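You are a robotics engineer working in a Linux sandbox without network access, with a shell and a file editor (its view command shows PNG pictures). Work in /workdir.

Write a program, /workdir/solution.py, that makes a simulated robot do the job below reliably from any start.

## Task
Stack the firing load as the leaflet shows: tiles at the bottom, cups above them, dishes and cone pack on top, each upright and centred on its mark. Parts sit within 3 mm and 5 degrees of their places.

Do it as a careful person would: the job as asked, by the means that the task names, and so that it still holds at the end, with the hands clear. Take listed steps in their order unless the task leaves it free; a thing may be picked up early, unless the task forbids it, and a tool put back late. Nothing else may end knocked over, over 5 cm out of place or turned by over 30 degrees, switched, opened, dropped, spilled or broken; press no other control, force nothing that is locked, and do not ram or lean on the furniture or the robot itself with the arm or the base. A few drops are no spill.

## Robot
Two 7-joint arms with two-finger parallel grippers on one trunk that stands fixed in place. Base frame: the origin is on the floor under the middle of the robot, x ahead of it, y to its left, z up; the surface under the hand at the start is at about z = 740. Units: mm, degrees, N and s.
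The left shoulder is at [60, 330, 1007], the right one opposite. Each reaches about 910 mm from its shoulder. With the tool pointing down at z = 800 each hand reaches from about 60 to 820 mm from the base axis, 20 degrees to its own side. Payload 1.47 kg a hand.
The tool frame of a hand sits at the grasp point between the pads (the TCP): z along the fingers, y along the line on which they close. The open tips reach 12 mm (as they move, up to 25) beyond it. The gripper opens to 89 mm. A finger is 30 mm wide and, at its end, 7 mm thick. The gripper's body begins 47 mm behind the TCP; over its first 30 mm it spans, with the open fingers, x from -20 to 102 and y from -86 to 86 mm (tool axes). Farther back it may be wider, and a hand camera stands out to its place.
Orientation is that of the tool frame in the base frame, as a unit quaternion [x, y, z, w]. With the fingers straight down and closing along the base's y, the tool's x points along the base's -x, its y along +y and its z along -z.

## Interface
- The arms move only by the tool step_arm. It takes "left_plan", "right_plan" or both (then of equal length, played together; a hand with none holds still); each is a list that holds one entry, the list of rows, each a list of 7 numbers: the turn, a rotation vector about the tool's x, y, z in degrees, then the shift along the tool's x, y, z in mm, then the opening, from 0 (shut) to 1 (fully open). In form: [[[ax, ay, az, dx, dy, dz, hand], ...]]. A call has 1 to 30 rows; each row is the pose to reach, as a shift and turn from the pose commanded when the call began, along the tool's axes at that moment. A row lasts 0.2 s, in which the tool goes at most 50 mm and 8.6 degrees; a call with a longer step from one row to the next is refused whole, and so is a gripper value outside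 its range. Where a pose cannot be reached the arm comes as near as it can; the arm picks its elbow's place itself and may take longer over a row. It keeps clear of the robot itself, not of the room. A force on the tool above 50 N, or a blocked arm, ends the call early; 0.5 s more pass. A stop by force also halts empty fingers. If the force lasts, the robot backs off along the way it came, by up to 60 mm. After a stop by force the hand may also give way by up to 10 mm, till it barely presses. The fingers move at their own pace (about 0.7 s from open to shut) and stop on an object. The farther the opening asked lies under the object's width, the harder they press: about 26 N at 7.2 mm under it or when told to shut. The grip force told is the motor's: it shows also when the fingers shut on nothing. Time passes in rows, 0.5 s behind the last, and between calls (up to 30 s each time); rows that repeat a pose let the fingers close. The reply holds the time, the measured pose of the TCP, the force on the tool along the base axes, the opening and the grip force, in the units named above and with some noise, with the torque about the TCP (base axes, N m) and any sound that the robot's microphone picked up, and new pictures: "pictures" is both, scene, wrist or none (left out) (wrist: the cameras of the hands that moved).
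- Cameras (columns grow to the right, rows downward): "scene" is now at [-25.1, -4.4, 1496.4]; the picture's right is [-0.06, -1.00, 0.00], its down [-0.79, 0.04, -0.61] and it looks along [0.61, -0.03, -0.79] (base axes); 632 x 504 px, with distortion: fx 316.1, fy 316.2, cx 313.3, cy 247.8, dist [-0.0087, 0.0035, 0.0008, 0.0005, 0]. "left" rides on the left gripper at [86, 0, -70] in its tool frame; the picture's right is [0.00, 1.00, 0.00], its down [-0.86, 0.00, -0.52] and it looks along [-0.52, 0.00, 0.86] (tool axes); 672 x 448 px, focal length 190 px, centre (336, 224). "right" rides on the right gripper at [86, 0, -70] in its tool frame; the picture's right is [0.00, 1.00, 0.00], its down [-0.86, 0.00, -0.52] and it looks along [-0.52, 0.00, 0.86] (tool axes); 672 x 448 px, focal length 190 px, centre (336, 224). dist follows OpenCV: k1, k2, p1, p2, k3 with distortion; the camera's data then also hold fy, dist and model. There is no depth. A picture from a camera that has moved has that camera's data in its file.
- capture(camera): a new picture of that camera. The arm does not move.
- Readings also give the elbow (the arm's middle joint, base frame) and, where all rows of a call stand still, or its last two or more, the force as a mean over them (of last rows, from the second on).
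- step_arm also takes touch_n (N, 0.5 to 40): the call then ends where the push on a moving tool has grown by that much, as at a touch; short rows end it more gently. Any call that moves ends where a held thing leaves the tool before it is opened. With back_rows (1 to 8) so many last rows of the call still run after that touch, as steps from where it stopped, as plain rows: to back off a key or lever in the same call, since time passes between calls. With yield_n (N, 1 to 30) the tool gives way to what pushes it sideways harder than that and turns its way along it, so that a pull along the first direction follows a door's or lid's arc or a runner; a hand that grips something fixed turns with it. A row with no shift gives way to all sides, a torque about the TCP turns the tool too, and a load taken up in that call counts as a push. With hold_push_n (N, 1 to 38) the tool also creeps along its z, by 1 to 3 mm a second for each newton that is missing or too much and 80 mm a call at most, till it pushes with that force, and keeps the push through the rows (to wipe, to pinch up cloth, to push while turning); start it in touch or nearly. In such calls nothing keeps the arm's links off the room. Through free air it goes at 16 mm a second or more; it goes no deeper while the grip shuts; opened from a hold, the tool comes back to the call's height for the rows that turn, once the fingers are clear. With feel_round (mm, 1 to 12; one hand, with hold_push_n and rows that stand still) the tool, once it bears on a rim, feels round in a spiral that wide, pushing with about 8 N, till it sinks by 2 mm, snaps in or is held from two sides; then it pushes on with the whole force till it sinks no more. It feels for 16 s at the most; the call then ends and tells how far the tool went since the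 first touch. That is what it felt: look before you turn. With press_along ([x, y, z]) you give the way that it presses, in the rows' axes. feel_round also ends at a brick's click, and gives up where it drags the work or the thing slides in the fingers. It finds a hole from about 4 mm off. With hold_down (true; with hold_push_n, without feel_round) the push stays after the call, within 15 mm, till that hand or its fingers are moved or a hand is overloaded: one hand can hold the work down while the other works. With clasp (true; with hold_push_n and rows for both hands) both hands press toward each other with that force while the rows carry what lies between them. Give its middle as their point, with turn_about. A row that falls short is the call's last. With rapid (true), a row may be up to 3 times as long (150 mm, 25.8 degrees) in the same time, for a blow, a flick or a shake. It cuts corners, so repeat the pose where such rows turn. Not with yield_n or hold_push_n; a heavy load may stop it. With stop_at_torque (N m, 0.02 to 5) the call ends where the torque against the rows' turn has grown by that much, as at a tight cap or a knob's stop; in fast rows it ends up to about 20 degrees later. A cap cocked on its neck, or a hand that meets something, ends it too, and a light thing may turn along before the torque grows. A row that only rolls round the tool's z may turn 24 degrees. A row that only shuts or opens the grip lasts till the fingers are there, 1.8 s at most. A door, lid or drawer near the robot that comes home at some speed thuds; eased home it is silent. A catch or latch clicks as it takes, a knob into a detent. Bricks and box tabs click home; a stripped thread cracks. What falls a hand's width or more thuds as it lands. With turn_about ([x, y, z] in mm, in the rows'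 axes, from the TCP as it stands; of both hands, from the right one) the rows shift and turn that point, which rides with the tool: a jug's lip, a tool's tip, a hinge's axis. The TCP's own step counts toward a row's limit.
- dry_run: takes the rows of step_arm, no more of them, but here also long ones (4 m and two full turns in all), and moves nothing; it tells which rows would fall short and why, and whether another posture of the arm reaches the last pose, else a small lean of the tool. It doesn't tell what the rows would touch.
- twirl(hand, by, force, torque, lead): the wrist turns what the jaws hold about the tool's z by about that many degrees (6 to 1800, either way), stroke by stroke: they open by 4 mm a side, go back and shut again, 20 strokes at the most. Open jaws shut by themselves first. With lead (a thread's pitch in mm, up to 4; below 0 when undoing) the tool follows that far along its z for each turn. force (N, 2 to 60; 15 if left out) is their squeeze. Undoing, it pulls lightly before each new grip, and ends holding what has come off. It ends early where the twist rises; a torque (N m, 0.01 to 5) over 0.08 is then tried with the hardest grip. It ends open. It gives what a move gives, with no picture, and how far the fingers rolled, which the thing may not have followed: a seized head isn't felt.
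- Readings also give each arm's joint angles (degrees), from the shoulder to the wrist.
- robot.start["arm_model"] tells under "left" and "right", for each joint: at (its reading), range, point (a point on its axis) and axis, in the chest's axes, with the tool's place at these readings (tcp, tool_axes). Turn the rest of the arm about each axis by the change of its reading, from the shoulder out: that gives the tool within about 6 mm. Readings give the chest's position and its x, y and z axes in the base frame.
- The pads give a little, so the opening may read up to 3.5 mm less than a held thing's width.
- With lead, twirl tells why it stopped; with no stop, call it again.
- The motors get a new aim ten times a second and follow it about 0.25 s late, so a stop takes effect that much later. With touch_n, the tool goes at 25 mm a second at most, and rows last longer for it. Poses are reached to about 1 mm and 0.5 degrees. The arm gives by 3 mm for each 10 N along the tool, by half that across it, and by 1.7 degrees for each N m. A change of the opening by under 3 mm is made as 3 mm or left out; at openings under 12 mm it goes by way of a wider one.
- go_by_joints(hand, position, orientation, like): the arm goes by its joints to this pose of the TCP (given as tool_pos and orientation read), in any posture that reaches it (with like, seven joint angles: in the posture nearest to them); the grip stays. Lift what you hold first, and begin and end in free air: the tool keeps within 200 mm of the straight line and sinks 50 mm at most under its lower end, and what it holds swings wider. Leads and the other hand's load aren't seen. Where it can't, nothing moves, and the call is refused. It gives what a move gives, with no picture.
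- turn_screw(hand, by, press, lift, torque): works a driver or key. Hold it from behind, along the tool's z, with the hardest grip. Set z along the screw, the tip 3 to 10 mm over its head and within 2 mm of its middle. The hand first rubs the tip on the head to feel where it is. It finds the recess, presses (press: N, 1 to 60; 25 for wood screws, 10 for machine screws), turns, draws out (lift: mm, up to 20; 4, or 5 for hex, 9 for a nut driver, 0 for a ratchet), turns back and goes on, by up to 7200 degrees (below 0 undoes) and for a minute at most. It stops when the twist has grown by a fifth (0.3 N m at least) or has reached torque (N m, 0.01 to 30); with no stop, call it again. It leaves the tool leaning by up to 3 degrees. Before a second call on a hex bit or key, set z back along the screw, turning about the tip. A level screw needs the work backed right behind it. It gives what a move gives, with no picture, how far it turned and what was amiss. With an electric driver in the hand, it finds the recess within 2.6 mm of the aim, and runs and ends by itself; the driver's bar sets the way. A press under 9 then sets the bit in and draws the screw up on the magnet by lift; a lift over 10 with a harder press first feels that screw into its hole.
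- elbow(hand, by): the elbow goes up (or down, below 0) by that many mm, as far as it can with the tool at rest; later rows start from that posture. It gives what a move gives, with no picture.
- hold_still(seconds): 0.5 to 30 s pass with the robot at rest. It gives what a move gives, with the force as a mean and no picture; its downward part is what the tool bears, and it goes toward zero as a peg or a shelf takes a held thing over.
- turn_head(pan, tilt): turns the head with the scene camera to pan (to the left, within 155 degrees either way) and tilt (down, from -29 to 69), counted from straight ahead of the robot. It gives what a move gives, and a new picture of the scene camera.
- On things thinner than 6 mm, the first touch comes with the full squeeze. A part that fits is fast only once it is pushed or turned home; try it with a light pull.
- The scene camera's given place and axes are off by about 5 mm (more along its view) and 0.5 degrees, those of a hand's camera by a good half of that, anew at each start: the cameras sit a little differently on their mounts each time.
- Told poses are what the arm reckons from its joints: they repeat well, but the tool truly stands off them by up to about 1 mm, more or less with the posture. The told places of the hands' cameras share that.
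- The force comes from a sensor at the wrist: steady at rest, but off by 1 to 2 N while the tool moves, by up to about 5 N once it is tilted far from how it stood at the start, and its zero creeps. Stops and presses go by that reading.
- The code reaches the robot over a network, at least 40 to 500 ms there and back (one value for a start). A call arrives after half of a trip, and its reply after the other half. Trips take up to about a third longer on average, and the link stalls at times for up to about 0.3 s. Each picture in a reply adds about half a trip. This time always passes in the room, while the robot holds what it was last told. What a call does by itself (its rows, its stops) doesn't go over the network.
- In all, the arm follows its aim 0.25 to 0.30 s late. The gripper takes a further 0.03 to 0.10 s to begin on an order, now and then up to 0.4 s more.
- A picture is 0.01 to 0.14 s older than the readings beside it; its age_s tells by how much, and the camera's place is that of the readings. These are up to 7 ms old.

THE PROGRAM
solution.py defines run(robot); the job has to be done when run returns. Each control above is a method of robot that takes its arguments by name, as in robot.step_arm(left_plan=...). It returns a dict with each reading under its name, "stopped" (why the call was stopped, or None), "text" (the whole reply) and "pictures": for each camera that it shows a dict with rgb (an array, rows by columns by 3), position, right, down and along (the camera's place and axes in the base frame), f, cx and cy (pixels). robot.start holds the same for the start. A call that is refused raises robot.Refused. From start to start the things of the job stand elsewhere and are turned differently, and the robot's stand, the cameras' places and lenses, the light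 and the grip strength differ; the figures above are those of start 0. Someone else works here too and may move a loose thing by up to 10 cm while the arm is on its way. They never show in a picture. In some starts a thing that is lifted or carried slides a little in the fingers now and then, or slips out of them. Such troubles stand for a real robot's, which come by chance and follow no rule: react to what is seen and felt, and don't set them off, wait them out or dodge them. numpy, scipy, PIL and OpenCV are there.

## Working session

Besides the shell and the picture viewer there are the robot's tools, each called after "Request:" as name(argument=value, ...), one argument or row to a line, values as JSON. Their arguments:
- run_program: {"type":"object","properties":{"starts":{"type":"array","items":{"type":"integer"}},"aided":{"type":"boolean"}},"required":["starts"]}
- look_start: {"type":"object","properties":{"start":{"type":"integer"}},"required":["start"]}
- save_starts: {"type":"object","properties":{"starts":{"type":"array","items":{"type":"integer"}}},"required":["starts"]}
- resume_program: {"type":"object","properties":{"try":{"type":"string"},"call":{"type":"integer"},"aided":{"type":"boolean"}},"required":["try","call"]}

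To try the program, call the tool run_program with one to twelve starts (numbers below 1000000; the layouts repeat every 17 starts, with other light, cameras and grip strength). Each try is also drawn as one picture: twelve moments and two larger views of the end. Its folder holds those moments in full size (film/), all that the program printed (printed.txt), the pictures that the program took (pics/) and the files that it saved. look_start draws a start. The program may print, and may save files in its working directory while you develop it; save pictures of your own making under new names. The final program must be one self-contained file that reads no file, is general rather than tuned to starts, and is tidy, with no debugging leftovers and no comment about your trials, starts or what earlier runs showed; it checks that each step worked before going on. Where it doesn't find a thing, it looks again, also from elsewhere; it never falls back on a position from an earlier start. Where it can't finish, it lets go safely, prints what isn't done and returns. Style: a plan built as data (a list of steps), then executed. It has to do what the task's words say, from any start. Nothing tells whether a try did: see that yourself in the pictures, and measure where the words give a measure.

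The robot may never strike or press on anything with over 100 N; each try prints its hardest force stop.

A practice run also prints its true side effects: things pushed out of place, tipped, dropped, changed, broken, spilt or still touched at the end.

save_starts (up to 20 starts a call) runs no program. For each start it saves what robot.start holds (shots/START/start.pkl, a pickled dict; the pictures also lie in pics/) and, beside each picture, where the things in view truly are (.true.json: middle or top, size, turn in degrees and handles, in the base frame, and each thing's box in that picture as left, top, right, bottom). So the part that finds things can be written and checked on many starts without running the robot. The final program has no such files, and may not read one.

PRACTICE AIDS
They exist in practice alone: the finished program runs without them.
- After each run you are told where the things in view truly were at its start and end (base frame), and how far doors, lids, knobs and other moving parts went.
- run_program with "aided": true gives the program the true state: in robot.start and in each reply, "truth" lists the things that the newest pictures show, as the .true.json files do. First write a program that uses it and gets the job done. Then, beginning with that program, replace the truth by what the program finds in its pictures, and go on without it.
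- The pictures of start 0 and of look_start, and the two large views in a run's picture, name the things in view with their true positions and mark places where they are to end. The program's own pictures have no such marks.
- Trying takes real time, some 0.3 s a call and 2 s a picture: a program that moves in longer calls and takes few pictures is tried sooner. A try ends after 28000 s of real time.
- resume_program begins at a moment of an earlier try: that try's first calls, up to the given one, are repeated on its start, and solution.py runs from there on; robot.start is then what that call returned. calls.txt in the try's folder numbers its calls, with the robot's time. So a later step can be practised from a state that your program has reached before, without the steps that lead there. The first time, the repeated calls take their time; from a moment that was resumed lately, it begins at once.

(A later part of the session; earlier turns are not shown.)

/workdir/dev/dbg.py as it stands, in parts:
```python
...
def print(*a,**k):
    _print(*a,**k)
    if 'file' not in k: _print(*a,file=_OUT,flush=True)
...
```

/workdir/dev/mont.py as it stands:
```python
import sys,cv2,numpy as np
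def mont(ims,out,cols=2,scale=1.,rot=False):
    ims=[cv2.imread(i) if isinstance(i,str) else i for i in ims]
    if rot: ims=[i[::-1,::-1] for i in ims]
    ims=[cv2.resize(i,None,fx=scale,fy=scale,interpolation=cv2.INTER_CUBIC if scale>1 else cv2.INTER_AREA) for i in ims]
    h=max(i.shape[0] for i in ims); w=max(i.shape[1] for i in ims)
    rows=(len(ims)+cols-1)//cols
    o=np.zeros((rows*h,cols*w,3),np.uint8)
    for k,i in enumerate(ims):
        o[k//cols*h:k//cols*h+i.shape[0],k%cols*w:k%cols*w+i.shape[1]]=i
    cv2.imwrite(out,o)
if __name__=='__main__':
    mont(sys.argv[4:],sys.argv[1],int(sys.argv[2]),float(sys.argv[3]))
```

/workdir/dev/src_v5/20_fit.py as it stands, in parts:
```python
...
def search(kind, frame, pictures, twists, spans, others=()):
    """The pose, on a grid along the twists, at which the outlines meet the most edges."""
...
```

```bash
cd /workdir && sed -n 290,560p src/60_job.py; cat dev/dbg.py
```

```text
        if not self.measure(thing, [hand.look()], 8.0, depth=True):
            raise Setback(f"the {kind.name} is not where it was")
        tag_last("hover", thing)  # DBG
        hand.go(grip(hover - HOVER / 2), speed=12.0)
        if not hand.move(grip(), speed=5.0, touch_n=4.0):
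            if hand.pose[2, 3] > grip(3.0)[2, 3]:
                hand.missed.append(grip())
                raise Setback(f"the fingers met something on the way down to the {kind.name}")
            hand.go(shifted(hand.aim, 1.5 * UP))
        if not self.measure(thing, [hand.look()], 4.0, 0.35, depth=True):
            raise Setback(f"the {kind.name} is not between the fingers")
        tag_last("round", thing)  # DBG
        if gap(hand.pose, grip()) > 1.2:
            hand.settle(grip(hand.pose[2, 3] - grip()[2, 3]), 0.8)
        hand.grip(0.0)
        note("gripped", hand.opening, hand.force, inverse(hand.pose)[:3] @ thing.pose[:, 3])  # DBG
        if abs(hand.opening - route.width) > 4.0:
            raise Setback(f"the fingers did not close on the {kind.name} as they should")
        thing.pose = centred(thing, hand.pose, route.grip)
        self.measure(thing, [hand.look()], 1.0, 0.35, depth=True)
        tag_last("gripped", thing)  # DBG
        hand.held, hand.held_width, hand.taken_from = thing, hand.opening, thing.pose
        hand.in_hand = inverse(hand.pose) @ thing.pose
        note("in hand", hand.in_hand[:3, 3])  # DBG
        hand.go(shifted(hand.aim, (15.0 + (kind.engages if self.base.bears(thing) else 0.0)) * UP), speed=8.0)

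    def check_hold(self, hand):
        """Takes a picture, and finds in it whether a held prop or shelf has slid in the fingers."""
        thing, picture = hand.held, hand.look()
        kind, frame, axes = thing.kind, hand.pose @ hand.in_hand, hand.pose[:3, :3]
        tag_last("hold", thing)  # DBG
        if kind is SHELF:
            twists = np.array([[*axes[:, 0], 0, 0, 0], [*axes[:, 2], 0, 0, 0], [0, 0, 0, *axes[:, 1]], [*axes[:, 1], 0, 0, 0]])
            found = fit(kind, frame, [picture], twists, (6.0, 7.0, 9.0))
            slid = np.abs(apply(found.pose, kind.corners()) - apply(frame, kind.corners())).max()
        else:
            fits = [fit(kind, shifted(frame, -sunk * UP), [picture], FREE[[2]], (6.0,)) for sunk in np.arange(0.0, kind.overlap, 9.0)]
            found = max(fits, key=lambda f: f.match - 0.003 * abs(f.pose[2, 3] - frame[2, 3]))
            slid = frame[2, 3] - found.pose[2, 3]
        note("hold", kind.name, found.pose[:3, 3] - frame[:3, 3], turn_between(frame, found.pose), found.match, found.seen, hand.opening, true_of(thing, picture, found.pose))  # DBG
        snap(kind, found.pose, [picture])  # DBG
        if not hand.holding or not found.good(0.35, 0.1):
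            raise Setback(f"the {kind.name} has shifted in the fingers or left them")
        if slid > 1.5:
            hand.in_hand = inverse(hand.pose) @ found.pose
            print("slid", kind.name, (found.pose[:3, 3] - frame[:3, 3]).round(1), turn_between(frame, found.pose).round(1))  # DBG
        thing.pose = hand.load
        true_hold(hand, picture)  # DBG
        return picture

    def lower(self, hand, seat):
        """Goes straight down till what the hand holds bears; False if it then seems too high."""
        for force in (3.0, 7.0):
            beyond = shifted(hand.aim, (seat[2, 3] - hand.load[2, 3] - 8.0) * UP)
            if hand.move(beyond, speed=1.2, touch_n=force) or not hand.holding:
                raise Setback(f"the {hand.held.kind.name} did not come to stand")
            note("down", force, hand.load[:3, 3] - seat[:3, 3], hand.force)  # DBG
            hand.held.pose = hand.load
            if hand.load[2, 3] - seat[2, 3] <= SEATED:
                return True
        return False

    def let_go(self, hand):
        """Opens the fingers and lifts them clear."""
        thing = hand.held
        thing.pose = hand.load
        hand.grip(opened(thing.kind, hand.held_width + 1.0))
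        hand.held = None
        hand.go(shifted(hand.aim, hover_height(thing, hand.aim) * UP), speed=12.0)

    def put_down(self, hand, target):
        """Sets what the hand holds on a free spot."""
        self.travel(hand, hand.bringing(target, hand.held.kind.lead))
        self.lower(hand, target)
        self.let_go(hand)

    def empty_hands(self):
        """After a setback: puts back what a hand still holds, and lifts the fingers clear."""
        for hand in self.hands:
            if hand.held:
                hand.renew_hold()
            if hand.holding:
                hand.go(shifted(hand.aim, 25.0 * UP), speed=8.0)
                self.put_down(hand, hand.taken_from)
            elif hand.pose[2, 3] < self.table.z + 180.0:
                hand.held = None
                hand.grip(hand.asked or hand.opening + 16.0)
                hand.move(shifted(hand.aim, 60.0 * UP), speed=12.0)
            hand.held = None

    # Bringing a part within easy reach

    def righting_route(self, thing):
        """The first move of the easiest way to set a thing upright on a free spot, at once or by
        way of another rest, of those ways that the robot says it can go."""
        relief, best = Relief(self.table, [thing]), Route()

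        def feasible(part, turned, count):
            for route in islice(turning_routes(self.hands, part, turned, relief), count):
                self.make_room(route.hand)
                tools = [shifted(frame @ route.grip, height * UP) for frame in (part.pose, route.target) for height in (60.0, 0.0, 60.0)]
                if route.hand.reaches(*tools):
                    yield route

        for turned in rests(thing):
            for count, route in enumerate(feasible(thing, turned, 30) if best.cost > AWKWARD + turned / 25.0 else ()):
                if turned:
                    onward = feasible(Thing(thing.kind, route.target), turned - 90.0, 6)
                    route.cost += turned / 30.0 + next(onward, Route()).cost
                best = min(best, route, key=lambda route: route.cost)
                if not turned or (best.hand and count >= 3):
                    break
        return best

    def shift(self, thing, route):
        """Takes a thing to a free spot."""
        print("SHIFT", thing.kind.name, round(tilt_of(thing.pose)), thing.middle.round(), "to", round(tilt_of(route.target)), route.target[:3, 3].round(), route.hand.name, round(route.cost, 1), [(round(tool_yaw(f @ route.grip)), round(np.degrees(np.arctan2(-(f @ route.grip)[2, 0], -(f @ route.grip)[2, 2])))) for f in (thing.pose, route.target)])  # DBG
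        self.pick(thing, route)
        target = route.target @ upright(0, 0, 0, route.twist)
        self.put_down(route.hand, target)
        thing.pose = target if tilt_of(target) > 45.0 else upright(*apply(target, thing.kind.middle)[:2], self.table.z, yaw_of(target))
        if not self.measure(thing, [route.hand.look()], 8.0, 0.35 if thing.fallen else 0.5):
            raise Setback(f"the {thing.kind.name} is not clearly seen where it was put")

    def put_aside(self, thing):
        """Makes one move toward having a thing upright on a free spot; False if none can be made."""
        route = self.righting_route(thing)
        if route.hand:
            self.shift(thing, route)
            route.hand.eased = False
            self.unsure = thing.kind is SHELF       # it may have covered other things
        return bool(route.hand)

    def unblock(self, thing):
        """Puts aside a loose neighbour that keeps the fingers from a thing; False if there is none."""
        def free(*without):
            relief = Relief(self.table, [thing, *without])
            return any(turning_picks(self.hands, thing, turned, relief) for turned in rests(thing))

        near = [other for other in self.table.others(thing, *self.stacked) if gap(other.pose, thing.pose) < 200.0]
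        return not free() and any(free(other) and self.put_aside(other) for other in near)

    def tidy(self, ready):
        """Makes one move toward having the loose things upright, but for those that are ready to be
        placed as they lie; False if there is none to make.  What lies uppermost comes first."""
        strays = [t for t in self.table.others(*self.stacked, *ready) if t.fallen or self.covers_stack(t)]
        strays.sort(key=lambda t: (t.kind is not SHELF, -t.middle[2]))
        return any(map(self.put_aside, strays)) or any(map(self.unblock, strays))

    def covers_stack(self, thing):
        return thing.kind is SHELF and thing.middle[2] > self.base.top and gap(thing.pose, self.base.pose) < 130.0

    # One step

    def place(self, step):
        """Brings a part to its place, or else one move nearer to that."""
        kind, target = step.kind, self.place_of(step)
        loose = [thing for thing in self.table.others(*self.stacked)
                 if thing.kind is kind and tilt_of(thing.pose) < ASKEW and not self.covers_stack(thing)]
        if self.tidy(loose):
            return
        if len(loose) < sum(getattr(later, "kind", None) is kind for later in PLAN if later not in self.done):
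            raise Setback(f"a {kind.name} is not to be seen, or lies where no hand can set it upright")
        loose = [thing for thing in loose if thing.fallen or self.base.bears(thing)] or loose
        routes = {thing: best_route(self.hands, thing, target, Relief(self.table, [thing])) for thing in loose}
        thing = min(loose, key=lambda t: routes[t].cost + (gap(t.pose, target) if self.base.bears(t) else 0.0))
        route, hand = routes[thing], routes[thing].hand
        if route.cost > AWKWARD and not thing.fallen:
            relay = relay_route(self.hands, thing, target, Relief(self.table, [thing]))
            if relay.cost + 2.0 < route.cost:
                return self.shift(thing, relay)
        if not route.hand:
            if (thing.fallen and self.put_aside(thing)) or self.unblock(thing):
                return
            raise Setback(f"no hand can bring the {kind.name} to its place")
        note("=====", step.words, hand.name, route.cost, 180 - tilt_of(route.grip), tool_yaw(route.grip), route.twist)  # DBG

        if kind is SHELF:
            self.unsure = thing.fallen
            # The shelf will hide the props, so they are sighted beforehand, in the same posture.
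            self.make_room(hand)
            self.sight_stack(self.look_from(hand, shifted(target @ route.grip, 45.0 * UP)))
        self.pick(thing, route)
        (self.thread if kind.engages else self.centre)(step, hand, route.twist)
        self.let_go(hand)
        thing.pose = self.place_of(step, route.twist)
        picture = hand.look()
        tag_last("after", thing)  # DBG
        # If this picture leaves a doubt, the look from all sides that follows settles it.
        self.done[step] = thing
        if not self.measure_stack([picture], match=0.7 if kind is SHELF else 0.45) or not self.measure(thing, [picture], 4.0, 0.5):
            raise Setback(f"the {kind.name} is not clearly seen where it was put")
        report(self, step, thing, picture)  # DBG
        if not self.in_place(step, thing, ALLOWED):
            self.reopen([step])

    def thread(self, step, hand, twist):
        """Carries a prop to its peg, or a shelf to the props' spigots, and feels it down to its seat."""
        kind = step.kind

        def tool(height, aside=(0.0, 0.0)):
            return hand.bringing(shifted(self.place_of(step, twist), (*aside, 0.0)), kind.engages + height)

        def sight():
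            picture = self.check_hold(hand)
            if kind is not SHELF:
                self.sight_stack(picture)

        self.travel(hand, tool(kind.lead))
        sight()
        hand.move(tool(5.0), speed=5.0, touch_n=8.0)
        for aside in FEELERS:
            sight()
            hand.settle(tool(2.5, aside))
            if self.lower(hand, self.place_of(step)):
                return
            self.check_hold(hand)
            if hand.load[2, 3] - self.place_of(step)[2, 3] <= SEATED:
                return
            print("again", step.words)  # DBG
            hand.go(shifted(hand.aim, (tool(3.0)[2, 3] - hand.aim[2, 3]) * UP), speed=8.0)
        raise Setback(f"the {kind.name} does not go down to its seat")

    def centre(self, step, hand, twist):
        """Carries a piece to its mark and sets it down by touch; anew while it is seen to be off."""
        thing = hand.held
        self.travel(hand, hand.bringing(self.place_of(step, twist), thing.kind.lead))
        thing.pose = hand.load
        self.sight_stack(hand.look())
        for count in range(3):
            if count:
                hand.go(shifted(hand.aim, 3.0 * UP), speed=8.0)
            hand.settle(hand.bringing(self.place_of(step, twist), 3.0 if count else thing.kind.lead))
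            self.lower(hand, self.place_of(step))
            sunk = hand.load[2, 3] - self.place_of(step)[2, 3]
            if sunk > SEATED: print("slid", thing.kind.name, round(sunk, 1))  # DBG
            picture = hand.look()
            tag_last("down", thing)  # DBG
            self.sight_stack(picture)
            thing.pose = upright(*hand.load[:2, 3], self.place_of(step)[2, 3], yaw_of(hand.load))
            if not self.measure(thing, [picture], 2.5) and sunk > SEATED:
                raise Setback(f"the {thing.kind.name} does not go down to the shelf")
            hand.in_hand = inverse(hand.pose) @ thing.pose
            if self.in_place(step, thing, AIMED):
                return


def centred(thing, tool, grip):
    """A thing's pose once the fingers have closed on it, which centres it and squares it up."""
    local = inverse(tool) @ thing.pose
    x, _, z = apply(local, thing.kind.middle)
    axes = inverse(grip) if thing.kind.symmetry or thing.fallen else local
    return tool @ pose((x, apply(inverse(grip), thing.kind.middle)[1], z), axes[:3, :3]) @ pose(-thing.kind.middle)


def run(robot):
    cv2.setNumThreads(1)
    job = Job(robot)
    left = job.carry_out(PLAN)
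    job.withdraw()
    print("Not done: " + "; ".join(step.words for step in left) + "." if left else "The firing load is stacked.")


# ---- development aids
import pickle as _pk
_LOG=[]; _SNAPS=[]
np.set_printoptions(precision=2,suppress=True,linewidth=200)
_OUT=open('notes.txt','w')
def note(*a):
    print(*[('%.2f'%x if isinstance(x,(float,np.floating)) else x) for x in a],flush=True,file=_OUT)
_print=print
def print(*a,**k):
    _print(*a,**k)
    if 'file' not in k: _print(*a,file=_OUT,flush=True)
def snap(kind,frame,pictures,others=()):
    pic=pictures[-1]; size=260
    u,v=pic.project(apply(frame,[0,0,kind.height/2]))
    half=min(260,int(max(20,1.3*np.abs(pic.project(apply(frame,np.vstack([s.corners() for s in kind.solids])))-(u,v)).max())))
    s=size/(2*half); u0,v0=u-half,v-half
    im=cv2.warpAffine(np.ascontiguousarray(pic.rgb[:,:,::-1]),np.array([[s,0,-u0*s],[0,s,-v0*s]]),(size,size),flags=cv2.INTER_CUBIC)
    t=Trace(pic,kind,frame,others,3.)
    if len(t.local):
        off,w=t.peaks(1.)
        for p,o,ww in zip(t.pixels,off,w):
            q=np.clip((p-(u0,v0))*s,-999,999)
            cv2.circle(im,(int(q[0]*16),int(q[1]*16)),14,(0,255,0) if abs(o)<.9 and ww>.3 else (0,0,255),-1,cv2.LINE_AA,4)
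    im=np.ascontiguousarray(im[::-1,::-1])
    cv2.putText(im,'%d p%s'%(len(_SNAPS),getattr(pic,'index','')),(2,14),0,.5,(0,255,255),1); _SNAPS.append(cv2.imencode('.jpg',im)[1])
    note('   snap',len(_SNAPS)-1,'pic',getattr(pic,'index',''))
_KINDS={'bottom kiln shelf':BASE,'slotted kiln shelf':SHELF,'short kiln prop':SHORT_PROP,'tall kiln prop':TALL_PROP,'unfired pink tile':TILE,'unfired teal cup':CUP,'unfired yellow dish':DISH,'cone pack':CONES}
_HALF={BASE:10,SHELF:5,SHORT_PROP:21,TALL_PROP:36,TILE:4.2,CUP:22,DISH:10,CONES:18}
def _true(thing,pic,P=None):
    c=apply(thing.pose if P is None else P,[0,0,_HALF[thing.kind]])
    ts=[t for t in (pic.truth or []) if _KINDS.get(t['name']) is thing.kind]
    return (min(ts,key=lambda t:np.linalg.norm(t['centre']-c)),c) if ts else (None,c)
def true_of(thing,pic,P=None):
    t,c=_true(thing,pic,P)
    return '| true %s yaw %s tilt %s d %s'%(t['centre'],t['yaw'],t['tilt'],np.round(t['centre']-c,1)) if t else ''
def true_hold(hand,pic):
    t,c=_true(hand.held,pic)
    if t and (np.linalg.norm(t['centre']-c)>3.5 or abs(t['tilt']-tilt_of(hand.held.pose))>2.5):
        print('MISHELD',hand.held.kind.name,'pic',pic.index,_LOG[pic.index]['tag'],np.round(hand.pose[:3,:3].T@(t['centre']-c),1),t['tilt'],t['yaw'])
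def check_stock(table,pictures):
    seen=[]
    for p in pictures[::-1]:
        for t in p.truth or []:
            k=_KINDS.get(t['name'])
            if k is None or any(np.linalg.norm(np.subtract(t['centre'],o))<5 for o in seen): continue
            seen.append(t['centre'])
            d=min([np.linalg.norm(apply(o.pose,[0,0,_HALF[k]])-t['centre']) for o in table.things if o.kind is k]+[999])
            if d>5: print('UNFOUND',t['name'],t['centre'],t['yaw'],t['tilt'],round(d))
def report(job,step,thing,pic):
    t,c=_true(thing,pic)
    if t:
        d=np.subtract(t['centre'],apply(job.place_of(step),[0,0,_HALF[thing.kind]]))
        note('placed',step.words,'true',d.round(1),t['tilt'])
        if np.linalg.norm(d)>3.6 or t['tilt']>1.5: print('OFF',step.words,d.round(1),t['tilt'])
def tag(pic,name,thing=None):
    e=_LOG[pic.index]; e['tag']=name
    e['thing']=next((i for i,t in enumerate(_JOB[0].table.things) if t is thing),None)
    return pic
def tag_last(name,thing=None):
    e=_LOG[-1]; e['tag']=name; e['thing']=next((i for i,t in enumerate(_JOB[0].table.things) if t is thing),None)
def tag_all(pics,name,thing=None):
    for p in pics: tag(p,name,thing)
def _logged_look(self):
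    r=self.robot.capture(camera=self.name)
    p=self.picture(r['pictures'][self.name]); p.index=len(_LOG); p.truth=r.get('truth')
    job=_JOB[0]; ts=job.table.things
    _LOG.append(dict(hand=self.name,tool=self.pose.copy(),opening=self.opening,told=p.told,focal=p.focal,mount=self.mount.copy(),
        held=self.held.kind.name if self.held else None,in_hand=self.in_hand,tag='',truth=p.truth,
        thing=None,force=self.force,joints=self.joints,
        things=[(t.kind.name,t.pose.copy(),t is job.base or t in job.done.values()) for t in ts],z=job.table.z))
    return p
Hand.look=_logged_look
_JOB=[]
_init=Job.__init__
def _job_init(self,robot):
    _JOB.append(self); _init(self,robot)
Job.__init__=_job_init
_run=run
def run(robot):
    import traceback,time
    t0=time.process_time()
    try: _run(robot)
    except Exception: print(traceback.format_exc())
    finally:
        print('cpu',round(time.process_time()-t0),'pictures',len(_LOG))
        _pk.dump(dict(log=_LOG,snaps=_SNAPS),open('log.pkl','wb'))
```

```bash
cd /workdir && cat dev/final.py && ls runs | tail -60 && cat dev/ed.py
```

```text
"""true offsets of the stacked parts, against the base and against the shelf under them (aided runs)"""
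import sys; sys.path.insert(0,'/workdir/dev')
from core import *
Z={TILE:[758],SHORT_PROP:[775],SHELF:[785,851],CUP:[812],TALL_PROP:[826],DISH:[866],CONES:[874]}
SP={TILE:RINGS,SHORT_PROP:PEGS,SHELF:[(0,0)],CUP:RINGS,TALL_PROP:PEGS,DISH:RINGS,CONES:[RECTANGLE]}
def judge(T):
    b=next(t for t in T if t['name'].startswith('bottom'))
    sh=sorted([t for t in T if 'shelf' in t['name'] and np.linalg.norm(np.subtract(t['centre'],b['centre'])[:2])<10],key=lambda t:t['centre'][2])
    out=[]
    for t in T:
        k=KINDS.get(t['name'])
        if k in (None,BASE): continue
        if min(abs(t['centre'][2]-z) for z in Z[k])>1.5: out.append((k,t['centre'][2],99,99,99)); continue
        under=[s for s in sh if s['centre'][2]<t['centre'][2]-1][-1]
        ds=[min(np.linalg.norm(apply(inverse(upright(*s['centre'],s['yaw'])),t['centre'])[:2]-p) for p in SP[k]) for s in (b,under)]
        out.append((k,t['centre'][2],*ds,abs(wrap(t['yaw']-b['yaw'],k.symmetry)) if k.symmetry else 0))
    return out
if __name__=='__main__':
  import collections; A=collections.defaultdict(list)
  for run in sorted(r for p in sys.argv[1:] for r in glob.glob('runs/%s*'%p)):
    if not os.path.exists(run+'/log.pkl') or 'is stacked' not in open(run+'/printed.txt').read(): continue
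    d=pickle.load(open(run+'/log.pkl','rb'))['log']; T=[]
    for e in d[::-1]:
        for t in e['truth'] or []:
            k=KINDS.get(t['name'])
            if k and sum(KINDS[o['name']] is k for o in T)<KIT[k] and not any(o['name']==t['name'] and np.linalg.norm(np.subtract(t['centre'],o['centre']))<8 for o in T): T.append(t)
    if not T: continue
    J=judge(T)
    for k,z,a,b,y in J: A[k.name+(str(int(z>800)) if k is SHELF else '')].append((a,b,y))
    w=max(J,key=lambda j:max(j[2:4])); print(run,len(J),'worst',w[0].name,np.round(w[1:],1),'yaw',max(j[4] for j in J))
  for k,v in A.items(): v=np.array(v); v=v[v[:,0]<50]; print('%-16s'%k,len(v),'rms',np.sqrt((v**2).mean(0)).round(2),'max',v.max(0).round(1))
011_start10
011_start11
011_start12
011_start13
011_start14
011_start15
011_start16
011_start4
011_start6
011_start7
011_start8
011_start9
012_start34
012_start35
012_start36
012_start37
012_start38
012_start39
012_start40
012_start41
012_start42
012_start43
012_start44
012_start45
013_start0
014_start0
015_start34
016_start37
016_start43
016_start46
017_start47
017_start48
017_start49
017_start50
017_start51
017_start52
017_start53
017_start54
017_start55
017_start56
017_start57
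017_start62
018_start103
018_start104
018_start106
019_start105
019_start107
019_start109
019_start110
019_start112
020_start111
020_start113
020_start114
020_start115
021_start115
022_start115
022_start116
022_start117
022_start118
022_start119
def sub(f,a,b,n=1):
    s=open(f).read(); assert s.count(a)>=1,(f,a); assert n==0 or s.count(a)==n,(f,a,s.count(a)); open(f,'w').write(s.replace(a,b))
def cut(f,a,b,new=''):
    s=open(f).read(); i=s.index(a); j=s.index(b,i); open(f,'w').write(s[:i]+new+s[j:])
```

```bash
cd /workdir && export OMP_NUM_THREADS=1 && python3 dev/final.py 012 016 017 018 019 02 | tail -50; ls runs/019_start105; cat runs/019_start105/printed.txt; grep -n "shelf" runs/019_start105/notes.txt | sed -n 1,200p | cut -c1-230 | grep -A12 "===== the middle\|===== the top" | head -60
```

```text
runs/016_start37 15 worst cup [812.    2.    0.1   0. ] yaw 1.0
runs/016_start43 15 worst dish [866.    2.3   1.3   0. ] yaw 0.0
runs/016_start46 15 worst short prop [775.    1.4   1.4   0. ] yaw 0.0
runs/017_start47 15 worst tall prop [826.    1.4   1.4   0. ] yaw 1.0
runs/017_start48 15 worst dish [866.    1.4   0.2   0. ] yaw 0.0
runs/017_start49 15 worst dish [866.    2.6   0.7   0. ] yaw 1.0
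runs/017_start52 15 worst dish [866.    2.1   0.7   0. ] yaw 1.0
runs/017_start53 15 worst short prop [775.    1.7   1.7   0. ] yaw 0.0
runs/020_start111 15 worst cup [812.    2.3   1.3   0. ] yaw 1.0
runs/020_start113 15 worst cup [812.    2.9   0.9   0. ] yaw 1.0
runs/020_start114 15 worst slotted shelf [851.    1.4   1.4   0. ] yaw 0.0
runs/022_start115 15 worst dish [866.    1.4   0.    0. ] yaw 1.0
runs/022_start116 15 worst cup [812.    3.    2.1   0. ] yaw 1.0
runs/022_start118 15 worst slotted shelf [785.    2.2   2.2   0. ] yaw 1.0
runs/022_start119 15 worst tall prop [826.    2.    1.1   0. ] yaw 1.0
tile             30 rms [1.01 1.01 0.48] max [1.8 1.8 1. ]
short prop       45 rms [0.89 0.89 0.  ] max [1.7 1.7 0. ]
slotted shelf1   15 rms [1.34 0.89 0.45] max [2.  1.4 1. ]
cup              30 rms [1.39 0.83 0.  ] max [3.  2.1 0. ]
tall prop        45 rms [1.2  0.79 0.  ] max [2.6 1.8 0. ]
slotted shelf0   15 rms [1.13 1.13 0.37] max [2.2 2.2 1. ]
dish             30 rms [1.52 0.73 0.  ] max [2.6 1.4 0. ]
cone pack        15 rms [1.4  0.75 0.68] max [2.5 1.5 1. ]
calls.txt
film
film.png
log.pkl
notes.txt
pics
printed.txt
solution.py
LETGO short prop [614.  94. 785.]
LETGO tall prop [559. -72. 812.]
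LETGO cup [619. -57. 827.]
LETGO dish [ 582. -258.  828.]
LETGO cone pack [570.  33. 827.]
SURVEY 27 46
   unfired teal cup [603.0, -15.0, 776.0] -62.0 87
   tall kiln prop [508.0, -24.0, 752.0] 44.0 90
   unfired yellow dish [588.0, -263.0, 762.0] -64.0 44
LETGO short prop [ 649. -159.  788.]
LETGO tall prop [614.  40. 844.]
LETGO cup [ 616. -136.  826.]
LETGO dish [ 591. -341.  794.]
LETGO slotted shelf [674.  47. 826.]
SURVEY 62 81
   short kiln prop [625.0, -159.0, 775.0] 135.0 0
   slotted kiln shelf [692.0, 56.0, 762.0] -77.0 13
   unfired teal cup [424.0, -100.0, 762.0] -130.0 87
   unfired teal cup [497.0, -170.0, 762.0] 72.0 87
   tall kiln prop [634.0, 97.0, 752.0] -35.0 90
   tall kiln prop [5113.0, -13506.0, -59968.0] 156.0 26
LETGO tile [ 585. -198.  783.]
SURVEY 85 104
   unfired pink tile [572.0, -210.0, 752.0] -86.0 19
   short kiln prop [626.0, -156.0, 775.0] 135.0 0
   slotted kiln shelf [692.0, 56.0, 762.0] -77.0 13
   unfired teal cup [424.0, -100.0, 762.0] -130.0 87
   unfired teal cup [497.0, -170.0, 762.0] 72.0 87
   tall kiln prop [634.0, 97.0, 752.0] -35.0 90
   tall kiln prop [5113.0, -13506.0, -59968.0] 156.0 26
cpu 148 pictures 105
```

```bash
cd /workdir && grep -A32 "===== the middle shelf" runs/022_start118/notes.txt | grep -v snap | cut -c1-250 | tail -40; grep -A32 "===== the top shelf" runs/022_start118/notes.txt | grep -v snap | cut -c1-250 | tail -30
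```

```text
in hand [ 0.68 -0.06 27.43]
LETGO slotted shelf [568. 134. 820.]
At the middle shelf on the short props: let go.
measure bottom shelf [550.19  42.15 740.03] -92.17 moved [-0.17 -0.24  0.25] 0.67 4.52 | true [550.0, 43.0, 750.0] yaw -92.0 tilt 0 d [-0.2  0.8 -0. ]
measure tile [551.78 100.29 754.03] 92.96 moved [-1.42 -0.05  0.  ] 0.13 5.79 | true [553.0, 101.0, 758.0] yaw -2.0 tilt 0 d [ 1.2  0.7 -0.2]
measure tile [547.43 -17.41 754.03] -2.13 moved [-0.02 -0.04  0.  ] 0.93 6.00 | true [548.0, -17.0, 758.0] yaw -92.0 tilt 0 d [ 0.6  0.4 -0.2]
measure short prop [607.02 115.95 754.03] -2.17 moved [-0.43 -1.84  0.  ] 0.21 5.80 | true [607.0, 119.0, 775.0] yaw 37.0 tilt 0 d [-0.   3.1 -0. ]
measure short prop [600.96 -38.16 754.03] -17.17 moved [0.17 0.04 0.  ] 0.92 5.78 | true [601.0, -37.0, 775.0] yaw 111.0 tilt 0 d [ 0.   1.2 -0. ]
measure short prop [495.52  43.64 754.03] -17.17 moved [-0.16 -0.42  0.  ] 0.79 5.65 | true [496.0, 44.0, 775.0] yaw -73.0 tilt 0 d [ 0.5  0.4 -0. ]
  misfit the second tile on the bottom shelf 0.80 0.04
  misfit the second short prop on its peg 0.40 0.00
  misfit the third short prop on its peg 0.90 0.00
To be done again: the first tile on the bottom shelf.
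To be done again: the first short prop on its peg.
  candidate slotted shelf 0.92 [ 690.77 -326.61  740.41] 79.81 0.96 5.81
  lying slotted shelf 0.16 [572.   208.   764.41] 0.70 [566.45 151.33 776.52] 20.79 fit [564.82 150.85 781.41] 21.72 0.97 5.05
  lying slotted shelf 0.12 [578.   158.   792.41] 0.70 [566.66 151.03 777.02] 20.08 fit [564.7  150.71 781.68] 21.63 0.98 5.24
--
===== the middle shelf on the short props left 0.74 0.00 180.00 0.00
measure bottom shelf [550.3   42.57 739.82] -92.17 moved [-0.17  0.49 -0.24] 0.99 0.78 | true [550.0, 43.0, 750.0] yaw -92.0 tilt 0 d [-0.3  0.4  0.2]
measure slotted shelf [500.78 299.73 740.3 ] -149.79 moved [ 0.24  0.57 -0.12] 1.00 0.86 | true [500.0, 300.0, 745.0] yaw -150.0 tilt 0 d [-0.8  0.3 -0.3]
measure slotted shelf [500.66 299.83 740.59] -149.76 moved [-0.12  0.1   0.3 ] 0.99 0.78 | true [500.0, 300.0, 745.0] yaw -150.0 tilt 0 d [-0.7  0.2 -0.6]
gripped 24.20 [-0.4  0.1  1.5] [ 0.35 -0.48 26.9 ]
measure slotted shelf [500.53 299.95 740.63] -149.82 moved [ 0.1  -0.3   0.03] 0.96 0.73 | true [500.0, 300.0, 745.0] yaw -150.0 tilt 0 d [-0.5  0.1 -0.6]
in hand [ 0.4  -0.31 26.87]
hold slotted shelf [-0.23 -0.21  0.05] [ 0.   -0.15  0.  ] 0.94 0.75 24.20 | true [550.0, 42.0, 818.0] yaw -92.0 tilt 0 d [ 0.1  0.1 -0.7]
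hold slotted shelf [-0.39 -0.26  0.1 ] [ 0.   -0.18  0.  ] 0.96 0.75 24.20 | true [550.0, 43.0, 805.0] yaw -92.0 tilt 0 d [-0.3  0.1 -0.9]
left stopped: stopped in row 18 (left hand): the force on the tool changed by as much as was asked; the commanded pose now lies on the row's line, as far along as the tool got [550.7  42.8 807.5] [ 0.3 -0.3 -2.4]
down 3.00 [ 0.62 -0.18  0.81] [ 0.3 -0.3 -2.4]
measure slotted shelf [550.59  41.99 780.5 ] -92.01 moved [ 0.29 -0.58  0.68] 1.00 0.89 | true [550.0, 42.0, 785.0] yaw -92.0 tilt 0 d [-0.6  0.  -0.5]
measure slotted shelf [550.59  41.99 780.5 ] -92.01 moved [-0.  0.  0.] 1.00 0.89 | true [550.0, 42.0, 785.0] yaw -92.0 tilt 0 d [-0.6  0.  -0.5]
placed the middle shelf on the short props true [-0.6  0.  -0.5] 0
  misfit the middle shelf on the short props 0.00 0.00
===== the first cup on the middle shelf left 0.08 0.00 0.00 90.00
measure cup [ 506.98 -112.38  740.81] 0.00 moved [0.89 0.48 0.4 ] 0.99 1.00 | true [507.0, -112.0, 762.0] yaw -117.0 tilt 0 d [ 0.   0.4 -0.8]
measure cup [ 506.58 -112.41  740.91] 0.00 moved [-0.4  -0.02  0.09] 0.94 1.00 | true [507.0, -112.0, 762.0] yaw -117.0 tilt 0 d [ 0.4  0.4 -0.9]
gripped 45.20 [0.1 0.  0.4] [ 0.12 -0.24 32.39]
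measure cup [ 506.47 -112.03  741.1 ] 0.00 moved [-0.12  0.09  0.19] 0.97 0.75 | true [507.0, -112.0, 762.0] yaw -117.0 tilt 0 d [ 0.5  0.  -1.1]
in hand [ 0.23  0.13 32.2 ]
LETGO cup [538.  34. 820.]
===== the top shelf on the tall props right 1.22 0.00 0.00 0.00
measure slotted shelf [550.81  43.55 780.77] -92.30 moved [-0.35 -0.47  0.13] 0.98 0.77 | true [551.0, 45.0, 785.0] yaw -92.0 tilt 0 d [ 0.2  1.5 -0.8]
measure slotted shelf [ 690.38 -326.18  740.84] 79.79 moved [-0.47  0.37  0.42] 1.00 0.89 | true [692.0, -325.0, 745.0] yaw 80.0 tilt 0 d [ 1.6  1.2 -0.8]
measure slotted shelf [ 690.38 -326.23  740.69] 79.84 moved [ 0.   -0.05 -0.15] 0.99 0.78 | true [692.0, -325.0, 745.0] yaw 80.0 tilt 0 d [ 1.6  1.2 -0.7]
gripped 24.20 [ 1.4 -0.3 -0.1] [ 0.15  0.22 27.51]
measure slotted shelf [ 689.27 -326.06  740.76] 79.91 moved [-1.33  0.23  0.07] 0.94 0.72 | true [691.0, -325.0, 745.0] yaw 80.0 tilt 0 d [ 1.7  1.  -0.8]
in hand [ 0.18  1.35 27.44]
hold slotted shelf [-1.42 -1.57  0.47] [-0.   -0.09 -0.  ] 0.86 0.75 24.20 | true [549.0, 43.0, 885.0] yaw -92.0 tilt 0 d [ 0.2  0.9 -1.2]
slid slotted shelf [-1.4 -1.6  0.5] [-0.  -0.1 -0. ]
hold slotted shelf [-0.15  0.13 -0.04] [-0.   -0.04 -0.  ] 0.85 0.73 24.20 | true [551.0, 45.0, 872.0] yaw -92.0 tilt 0 d [ 0.4  1.5 -1.5]
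right stopped: stopped in row 19 (right hand): the force on the tool changed by as much as was asked; the commanded pose now lies on the row's line, as far along as the tool got [550.3  44.6 874.4] [ 0.6  0.  -2.3]
down 3.00 [-0.69 -0.35  0.66] [ 0.6  0.  -2.3]
measure slotted shelf [549.48  43.45 846.71] -92.34 moved [-1.33 -0.1  -0.06] 0.99 0.86 | true [550.0, 45.0, 851.0] yaw -92.0 tilt 0 d [ 0.5  1.6 -0.7]
measure slotted shelf [549.48  43.45 846.71] -92.34 moved [-0.  0.  0.] 0.99 0.86 | true [550.0, 45.0, 851.0] yaw -92.0 tilt 0 d [ 0.5  1.6 -0.7]
placed the top shelf on the tall props true [ 0.5  1.6 -0.7] 0
  misfit the top shelf on the tall props 0.00 0.00
===== the cone pack on the top shelf left 2.78 20.00 180.00 0.00
measure cone pack [428.59  22.49 740.61] -140.98 moved [ 0.26 -0.08  0.2 ] 1.00 0.96 | true [428.0, 23.0, 758.0] yaw -141.0 tilt 0 d [-0.6  0.5 -0.6]
measure cone pack [428.11  22.1  740.57] -141.09 moved [-0.47 -0.39 -0.04] 0.97 0.96 | true [428.0, 23.0, 758.0] yaw -141.0 tilt 0 d [-0.1  0.9 -0.6]
gripped 17.90 [-0.4  0.7  0.4] [ 3.3  -0.34 32.48]
measure cone pack [428.52  21.74 740.53] -141.72 moved [ 0.61 -0.64 -0.04] 0.81 0.39 | true [429.0, 23.0, 758.0] yaw -141.0 tilt 0 d [ 0.5  1.3 -0.5]
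in hand [ 3.24 -0.88 32.55]
```

```bash
cd /workdir && cat dev/core.py; cat dev/stress.py; ls runs/012_start34 runs/017_start50
```

```text
import glob,sys,os
_ns=globals()
for _f in sorted(glob.glob('/workdir/src/*.py')):
    exec(compile(open(_f).read(),_f,'exec'),_ns)
import pickle
sys.path.insert(0,'/workdir/dev')
from mont import mont
def overlay(pic,kind,frame,others=(),half=None,size=396,flip=True):
    u,v=pic.project(apply(frame,[0,0,kind.height/2]))
    if half is None: half=int(max(20,1.25*np.abs(pic.project(apply(frame,np.vstack([s.corners() for s in kind.solids])))-(u,v)).max()))
    half=min(half,300)
    s=size/(2*half); u0,v0=u-half,v-half
    M=np.array([[s,0,-u0*s],[0,s,-v0*s]])
    im=cv2.warpAffine(np.ascontiguousarray(pic.rgb[:,:,::-1]),M,(size,size),flags=cv2.INTER_CUBIC)
    t=Trace(pic,kind,frame,others,3.)
    if len(t.local):
        off,w=t.peaks(1.)
        for p,o,ww in zip(t.pixels,off,w):
            q=(p-(u0,v0))*s
            cv2.circle(im,(int(q[0]*16),int(q[1]*16)),20,(0,255,0) if abs(o)<.9 and ww>.4 else (0,0,255),-1,cv2.LINE_AA,4)
    return np.ascontiguousarray(im[::-1,::-1]) if flip else im
import json
KINDS={'bottom kiln shelf':BASE,'slotted kiln shelf':SHELF,'short kiln prop':SHORT_PROP,'tall kiln prop':TALL_PROP,'unfired pink tile':TILE,'unfired teal cup':CUP,'unfired yellow dish':DISH,'cone pack':CONES}
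def true_things(s):
    from lay import truth
    return [Thing(KINDS[t['name']],upright(t['centre'][0],t['centre'][1],740,t['yaw'])) for t in truth(s)]
class FakeRobot:
    class Refused(Exception): pass
    def __init__(s,start): s.start=start
def start_pics(s):
    d=pickle.load(open(f'/workdir/shots/{s}/start.pkl','rb')); r=FakeRobot(d)
    return [Hand(r,h).picture(d['pictures'][h]) for h in('left','right')]+[Picture(d['pictures']['scene'],np.zeros(6))]
SHOTS=sorted(int(x) for x in os.listdir('/workdir/shots'))
np.set_printoptions(precision=2,suppress=True,linewidth=200)
def note(*a): print(*[('%.2f'%x if isinstance(x,(float,np.floating)) else x) for x in a],flush=True)
def snap(*a,**k): pass
def tag(p,*a): return p
def tag_last(*a): pass
def tag_all(*a): pass
def true_of(*a): return ''
def check_stock(*a): pass
def true_hold(*a): pass
def report(*a): pass
BYNAME={k.name:k for k in KIT}
def _rgb(run,i,e):
    if 'png' in e: return cv2.imdecode(e['png'],1)
    fs=sorted((x for x in glob.glob(run+'/pics/*.png') if '/000_' not in x),key=lambda x:int(os.path.basename(x).split('_')[0]))
    return np.ascontiguousarray(cv2.imread(fs[i])[:,:,::-1])
def load_log(run):
    d=pickle.load(open(run+'/log.pkl','rb')); r=FakeRobot(pickle.load(open('/workdir/shots/0/start.pkl','rb')))
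    H={h:Hand(r,h) for h in('left','right')}; out=[]
    for i,e in enumerate(d['log']):
        h=H[e['hand']]; h.pose,h.opening=e['tool'],e['opening']; T=e['told']
        p=h.picture(dict(rgb=_rgb(run,i,e),f=e['focal'][0],cx=336,cy=224,position=T[:3,3],right=T[:3,0],down=T[:3,1],along=T[:3,2]))
        p.entry=e; p.index=i; p.things=[Thing(BYNAME[n],P) for n,P,s in e['things']]; out.append(p); h.mount[:]=e['mount']
    return out,H
def load_some(run,idx,calibrated=False):
    d=pickle.load(open(run+'/log.pkl','rb')); r=FakeRobot(pickle.load(open('/workdir/shots/0/start.pkl','rb')))
    H={h:Hand(r,h) for h in('left','right')}; out=[]
    for i in idx:
        e=d['log'][i]
        h=H[e['hand']]; h.pose,h.opening=e['tool'],e['opening']; T=e['told']
        p=h.picture(dict(rgb=_rgb(run,i,e),f=e['focal'][0],cx=336,cy=224,position=T[:3,3],right=T[:3,0],down=T[:3,1],along=T[:3,2]))
        p.entry=e; p.index=i; p.truth=e.get('truth'); p.things=[Thing(BYNAME[n],P) for n,P,s in e['things']]; out.append(p)
        if calibrated: h.mount[:]=e['mount']
    return out,H
def survey_runs():
    return sorted(glob.glob('/workdir/runs/010_*')+glob.glob('/workdir/runs/011_*'),key=lambda r:int(r.split('start')[-1]))

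# ---- practice: lets chosen parts go in mid-carry, to exercise the recovery
_travel=Job.travel
_S={}
def _stress_travel(self,hand,target):
    if 'rng' not in _S:
        _S['rng']=rng=np.random.default_rng(int(np.asarray(self.robot.start['pictures']['scene']['rgb'],int).sum()))
        kinds=_DROP_KINDS
        _S['kinds']=[kinds[i] for i in rng.permutation(len(kinds))[:_DROP_COUNT]]
    rng=_S['rng']
    if hand.held and hand.held.kind in _S['kinds'] and not hand.held.fallen and gap(target,hand.pose)>80:
        _S['kinds'].remove(hand.held.kind)
        frames=way(hand,target,Relief(self.table,[hand.held]))
        k=min(int(rng.integers(3,9)),len(frames)-4)
        fs=[];start=hand.aim
        for f in frames: fs+=hand.between(start,f,35.,7.5); start=f
        rows=[hand.row(f) for f in fs[:k+3]]
        for r in rows[k:]: r[6]=min(1.,(hand.held_width+10)/FULL_OPENING)
        print('LETGO',hand.held.kind.name,(fs[k]@hand.in_hand)[:3,3].round())
        hand.read(self.robot.step_arm(**{hand.name+'_plan':[rows]})); hand.aim=hand.pose
        hand.move(shifted(hand.aim,25*UP)); hand.grip(0.)
        raise Setback('let go')
    _travel(self,hand,target)
Job.travel=_stress_travel
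_DROP_KINDS=[SHORT_PROP,TALL_PROP,CUP,DISH,TILE,CONES,SHELF]; _DROP_COUNT=4
_cs=check_stock
def check_stock(table,pictures):
    _cs(table,pictures); seen=[]
    for p in pictures[::-1]:
        for t in p.truth or []:
            if t['name'] in _KINDS and not any(np.linalg.norm(np.subtract(t['centre'],o))<5 for o in seen):
                seen.append(t['centre'])
                if t['tilt']>2: print('  TILTED',t['name'],t['centre'],t['yaw'],t['tilt'],'pics',pictures[0].index,pictures[-1].index)
runs/012_start34:
calls.txt
film
film.png
log.pkl
notes.txt
pics
printed.txt
solution.py

runs/017_start50:
calls.txt
film
film.png
log.pkl
notes.txt
pics
printed.txt
solution.py
```

```bash
cd /workdir && cat > dev/shelfoff.py <<'E'
import glob,re,sys,numpy as np
num=lambda s: np.array([float(x) for x in re.findall(r'-?\d+\.?\d*(?:e-?\d+)?',s)])
A=[]
for run in sorted(r for p in sys.argv[1:] for r in glob.glob('runs/%s*'%p)):
    try: L=[l for l in open(run+'/notes.txt') if 'snap' not in l]
    except: continue
    for i,l in enumerate(L):
        if l.startswith('===== the middle shelf') or l.startswith('===== the top shelf'):
            B=[]
            for m in L[i+1:]:
                if m.startswith('=====') or m.startswith('At ') or m.startswith('LETGO'): break
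                B.append(m)
            d=[k for k,m in enumerate(B) if m.startswith('down')]
            if not d: continue
            aft=[m for m in B[d[-1]:] if m.startswith('measure slotted')]
            if not aft: continue
            y0=float(re.search(r'\] (-?[\d.]+) moved',B[0]).group(1)); y1=float(re.search(r'\] (-?[\d.]+) moved',aft[0]).group(1))
            mv=num(re.search(r'moved (\[.*?\])',aft[0]).group(1)); dn=num(re.search(r'(\[.*?\])',B[d[-1]]).group(1))
            t0=re.search(r'true (\[.*?\])',B[0]); t1=re.search(r'true (\[.*?\])',aft[0])
            tr=(num(t1.group(1))-num(t0.group(1)))[:2] if t0 and t1 else ''
            holds=[num(re.search(r'(\[.*?\])',m).group(1))[:2] for m in B if m.startswith('hold')]
            print(run[5:],l.split()[2],' '.join(l.split()[8:12]),'hold',holds[-1],'down',dn[:2],'after',mv[:2],'yaw %.2f'%(y1-y0),'true',tr,len(d))
            A.append([*holds[-1],*dn[:2],*mv[:2],y1-y0])
A=np.array(A); print(np.sqrt((A**2).mean(0)).round(2)); print(np.corrcoef(A[:,[0,2,4]].T).round(2),np.corrcoef(A[:,[1,3,5]].T).round(2))
E
python3 dev/shelfoff.py 016 017 018 019 02
```

```text
016_start37 middle right 0.73 0.00 0.00 hold [-0.09  0.1 ] down [0.74 0.74] after [0.21 0.5 ] yaw -0.31 true [1. 1.] 1
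016_start37 top left 2.30 14.00 180.00 hold [-0.   -0.49] down [ 0.69 -0.19] after [ 0.73 -0.59] yaw 0.02 true [0. 0.] 1
016_start43 middle right 0.78 0.00 180.00 hold [-0.86  0.43] down [ 0.04 -0.25] after [-0.69  0.26] yaw 0.08 true [ 0. -1.] 1
016_start43 top left 0.98 0.00 0.00 hold [ 0.05 -1.07] down [-0.09  0.03] after [-0.36 -0.52] yaw -0.22 true [0. 0.] 1
016_start46 middle right 0.73 0.00 0.00 hold [0.47 0.04] down [ 0.72 -0.18] after [ 0.48 -0.38] yaw -0.16 true [0. 0.] 1
016_start46 top left 0.95 0.00 180.00 hold [-0.42  0.06] down [ 0.08 -0.27] after [-0.2  -0.21] yaw 0.00 true [0. 0.] 1
017_start47 middle left 1.33 0.00 180.00 hold [-0.    0.07] down [ 0.34 -0.06] after [0.37 0.35] yaw -0.06 true [0. 0.] 1
017_start47 top right 5.49 8.00 180.00 hold [-0.98 -0.32] down [ 0.47 -0.26] after [-0.9  -0.61] yaw -0.22 true [-1. -1.] 1
017_start48 middle left 0.87 0.00 0.00 hold [-0.82  0.3 ] down [0.11 0.09] after [-0.4   0.19] yaw 0.11 true [-1.  0.] 1
017_start48 top right 2.20 8.00 180.00 hold [-0.14  1.71] down [ 0.33 -0.17] after [-0.02 -0.33] yaw 0.05 true [ 0. -1.] 1
017_start49 middle right 1.92 8.00 0.00 hold [0.18 0.36] down [ 0.27 -0.04] after [0.43 0.09] yaw -0.23 true [0. 1.] 1
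017_start49 top left 2.19 14.00 0.00 hold [-0.83  0.61] down [0.26 0.08] after [0.65 0.67] yaw -0.25 true [1. 0.] 1
017_start50 middle left 0.71 0.00 180.00 hold [0.4  0.71] down [0.29 0.46] after [0.68 0.69] yaw -0.09 true [1. 1.] 1
017_start52 middle left 0.78 0.00 180.00 hold [0.37 0.2 ] down [ 0.12 -0.22] after [0.56 0.12] yaw -0.24 true [1. 0.] 1
017_start52 top right 1.02 0.00 0.00 hold [ 1.22 -0.77] down [-0.1   0.32] after [ 1.11 -0.12] yaw 0.02 true [1. 0.] 1
017_start53 middle left 1.17 0.00 0.00 hold [-0.73 -0.12] down [0.77 0.08] after [-0.39 -0.29] yaw -0.17 true [ 0. -1.] 1
017_start53 top right 3.24 20.00 180.00 hold [0.02 1.49] down [0.13 0.21] after [-0.09  0.57] yaw 0.06 true [0. 1.] 1
020_start111 middle right 0.73 0.00 180.00 hold [0.47 1.18] down [ 0.43 -0.11] after [0.91 0.72] yaw 0.36 true [1. 0.] 1
020_start111 top left 0.98 0.00 0.00 hold [-0.59  0.36] down [0.2  0.08] after [-0.69  0.61] yaw -0.05 true [-1.  1.] 1
020_start113 middle right 0.80 0.00 0.00 hold [-0.67  0.26] down [0.87 0.66] after [0.07 1.5 ] yaw 0.06 true [0. 2.] 1
020_start114 middle right 0.73 0.00 0.00 hold [-0.08 -0.25] down [0.04 0.57] after [-0.15  0.2 ] yaw 0.11 true [0. 0.] 1
020_start114 top left 1.78 0.00 0.00 hold [-0.12 -1.04] down [ 0.16 -0.13] after [ 0.38 -1.07] yaw -0.03 true [-1. -1.] 1Traceback (most recent call last):
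  File "/workdir/dev/shelfoff.py", line 17, in <module>
    y0=float(re.search(r'\] (-?[\d.]+) moved',B[0]).group(1)); y1=float(re.search(r'\] (-?[\d.]+) moved',aft[0]).group(1))
             ^^^^^^^^^^^^^^^^^^^^^^^^^^^^^^^^^^^^^^^^^^^^
AttributeError: 'NoneType' object has no attribute 'group'
```

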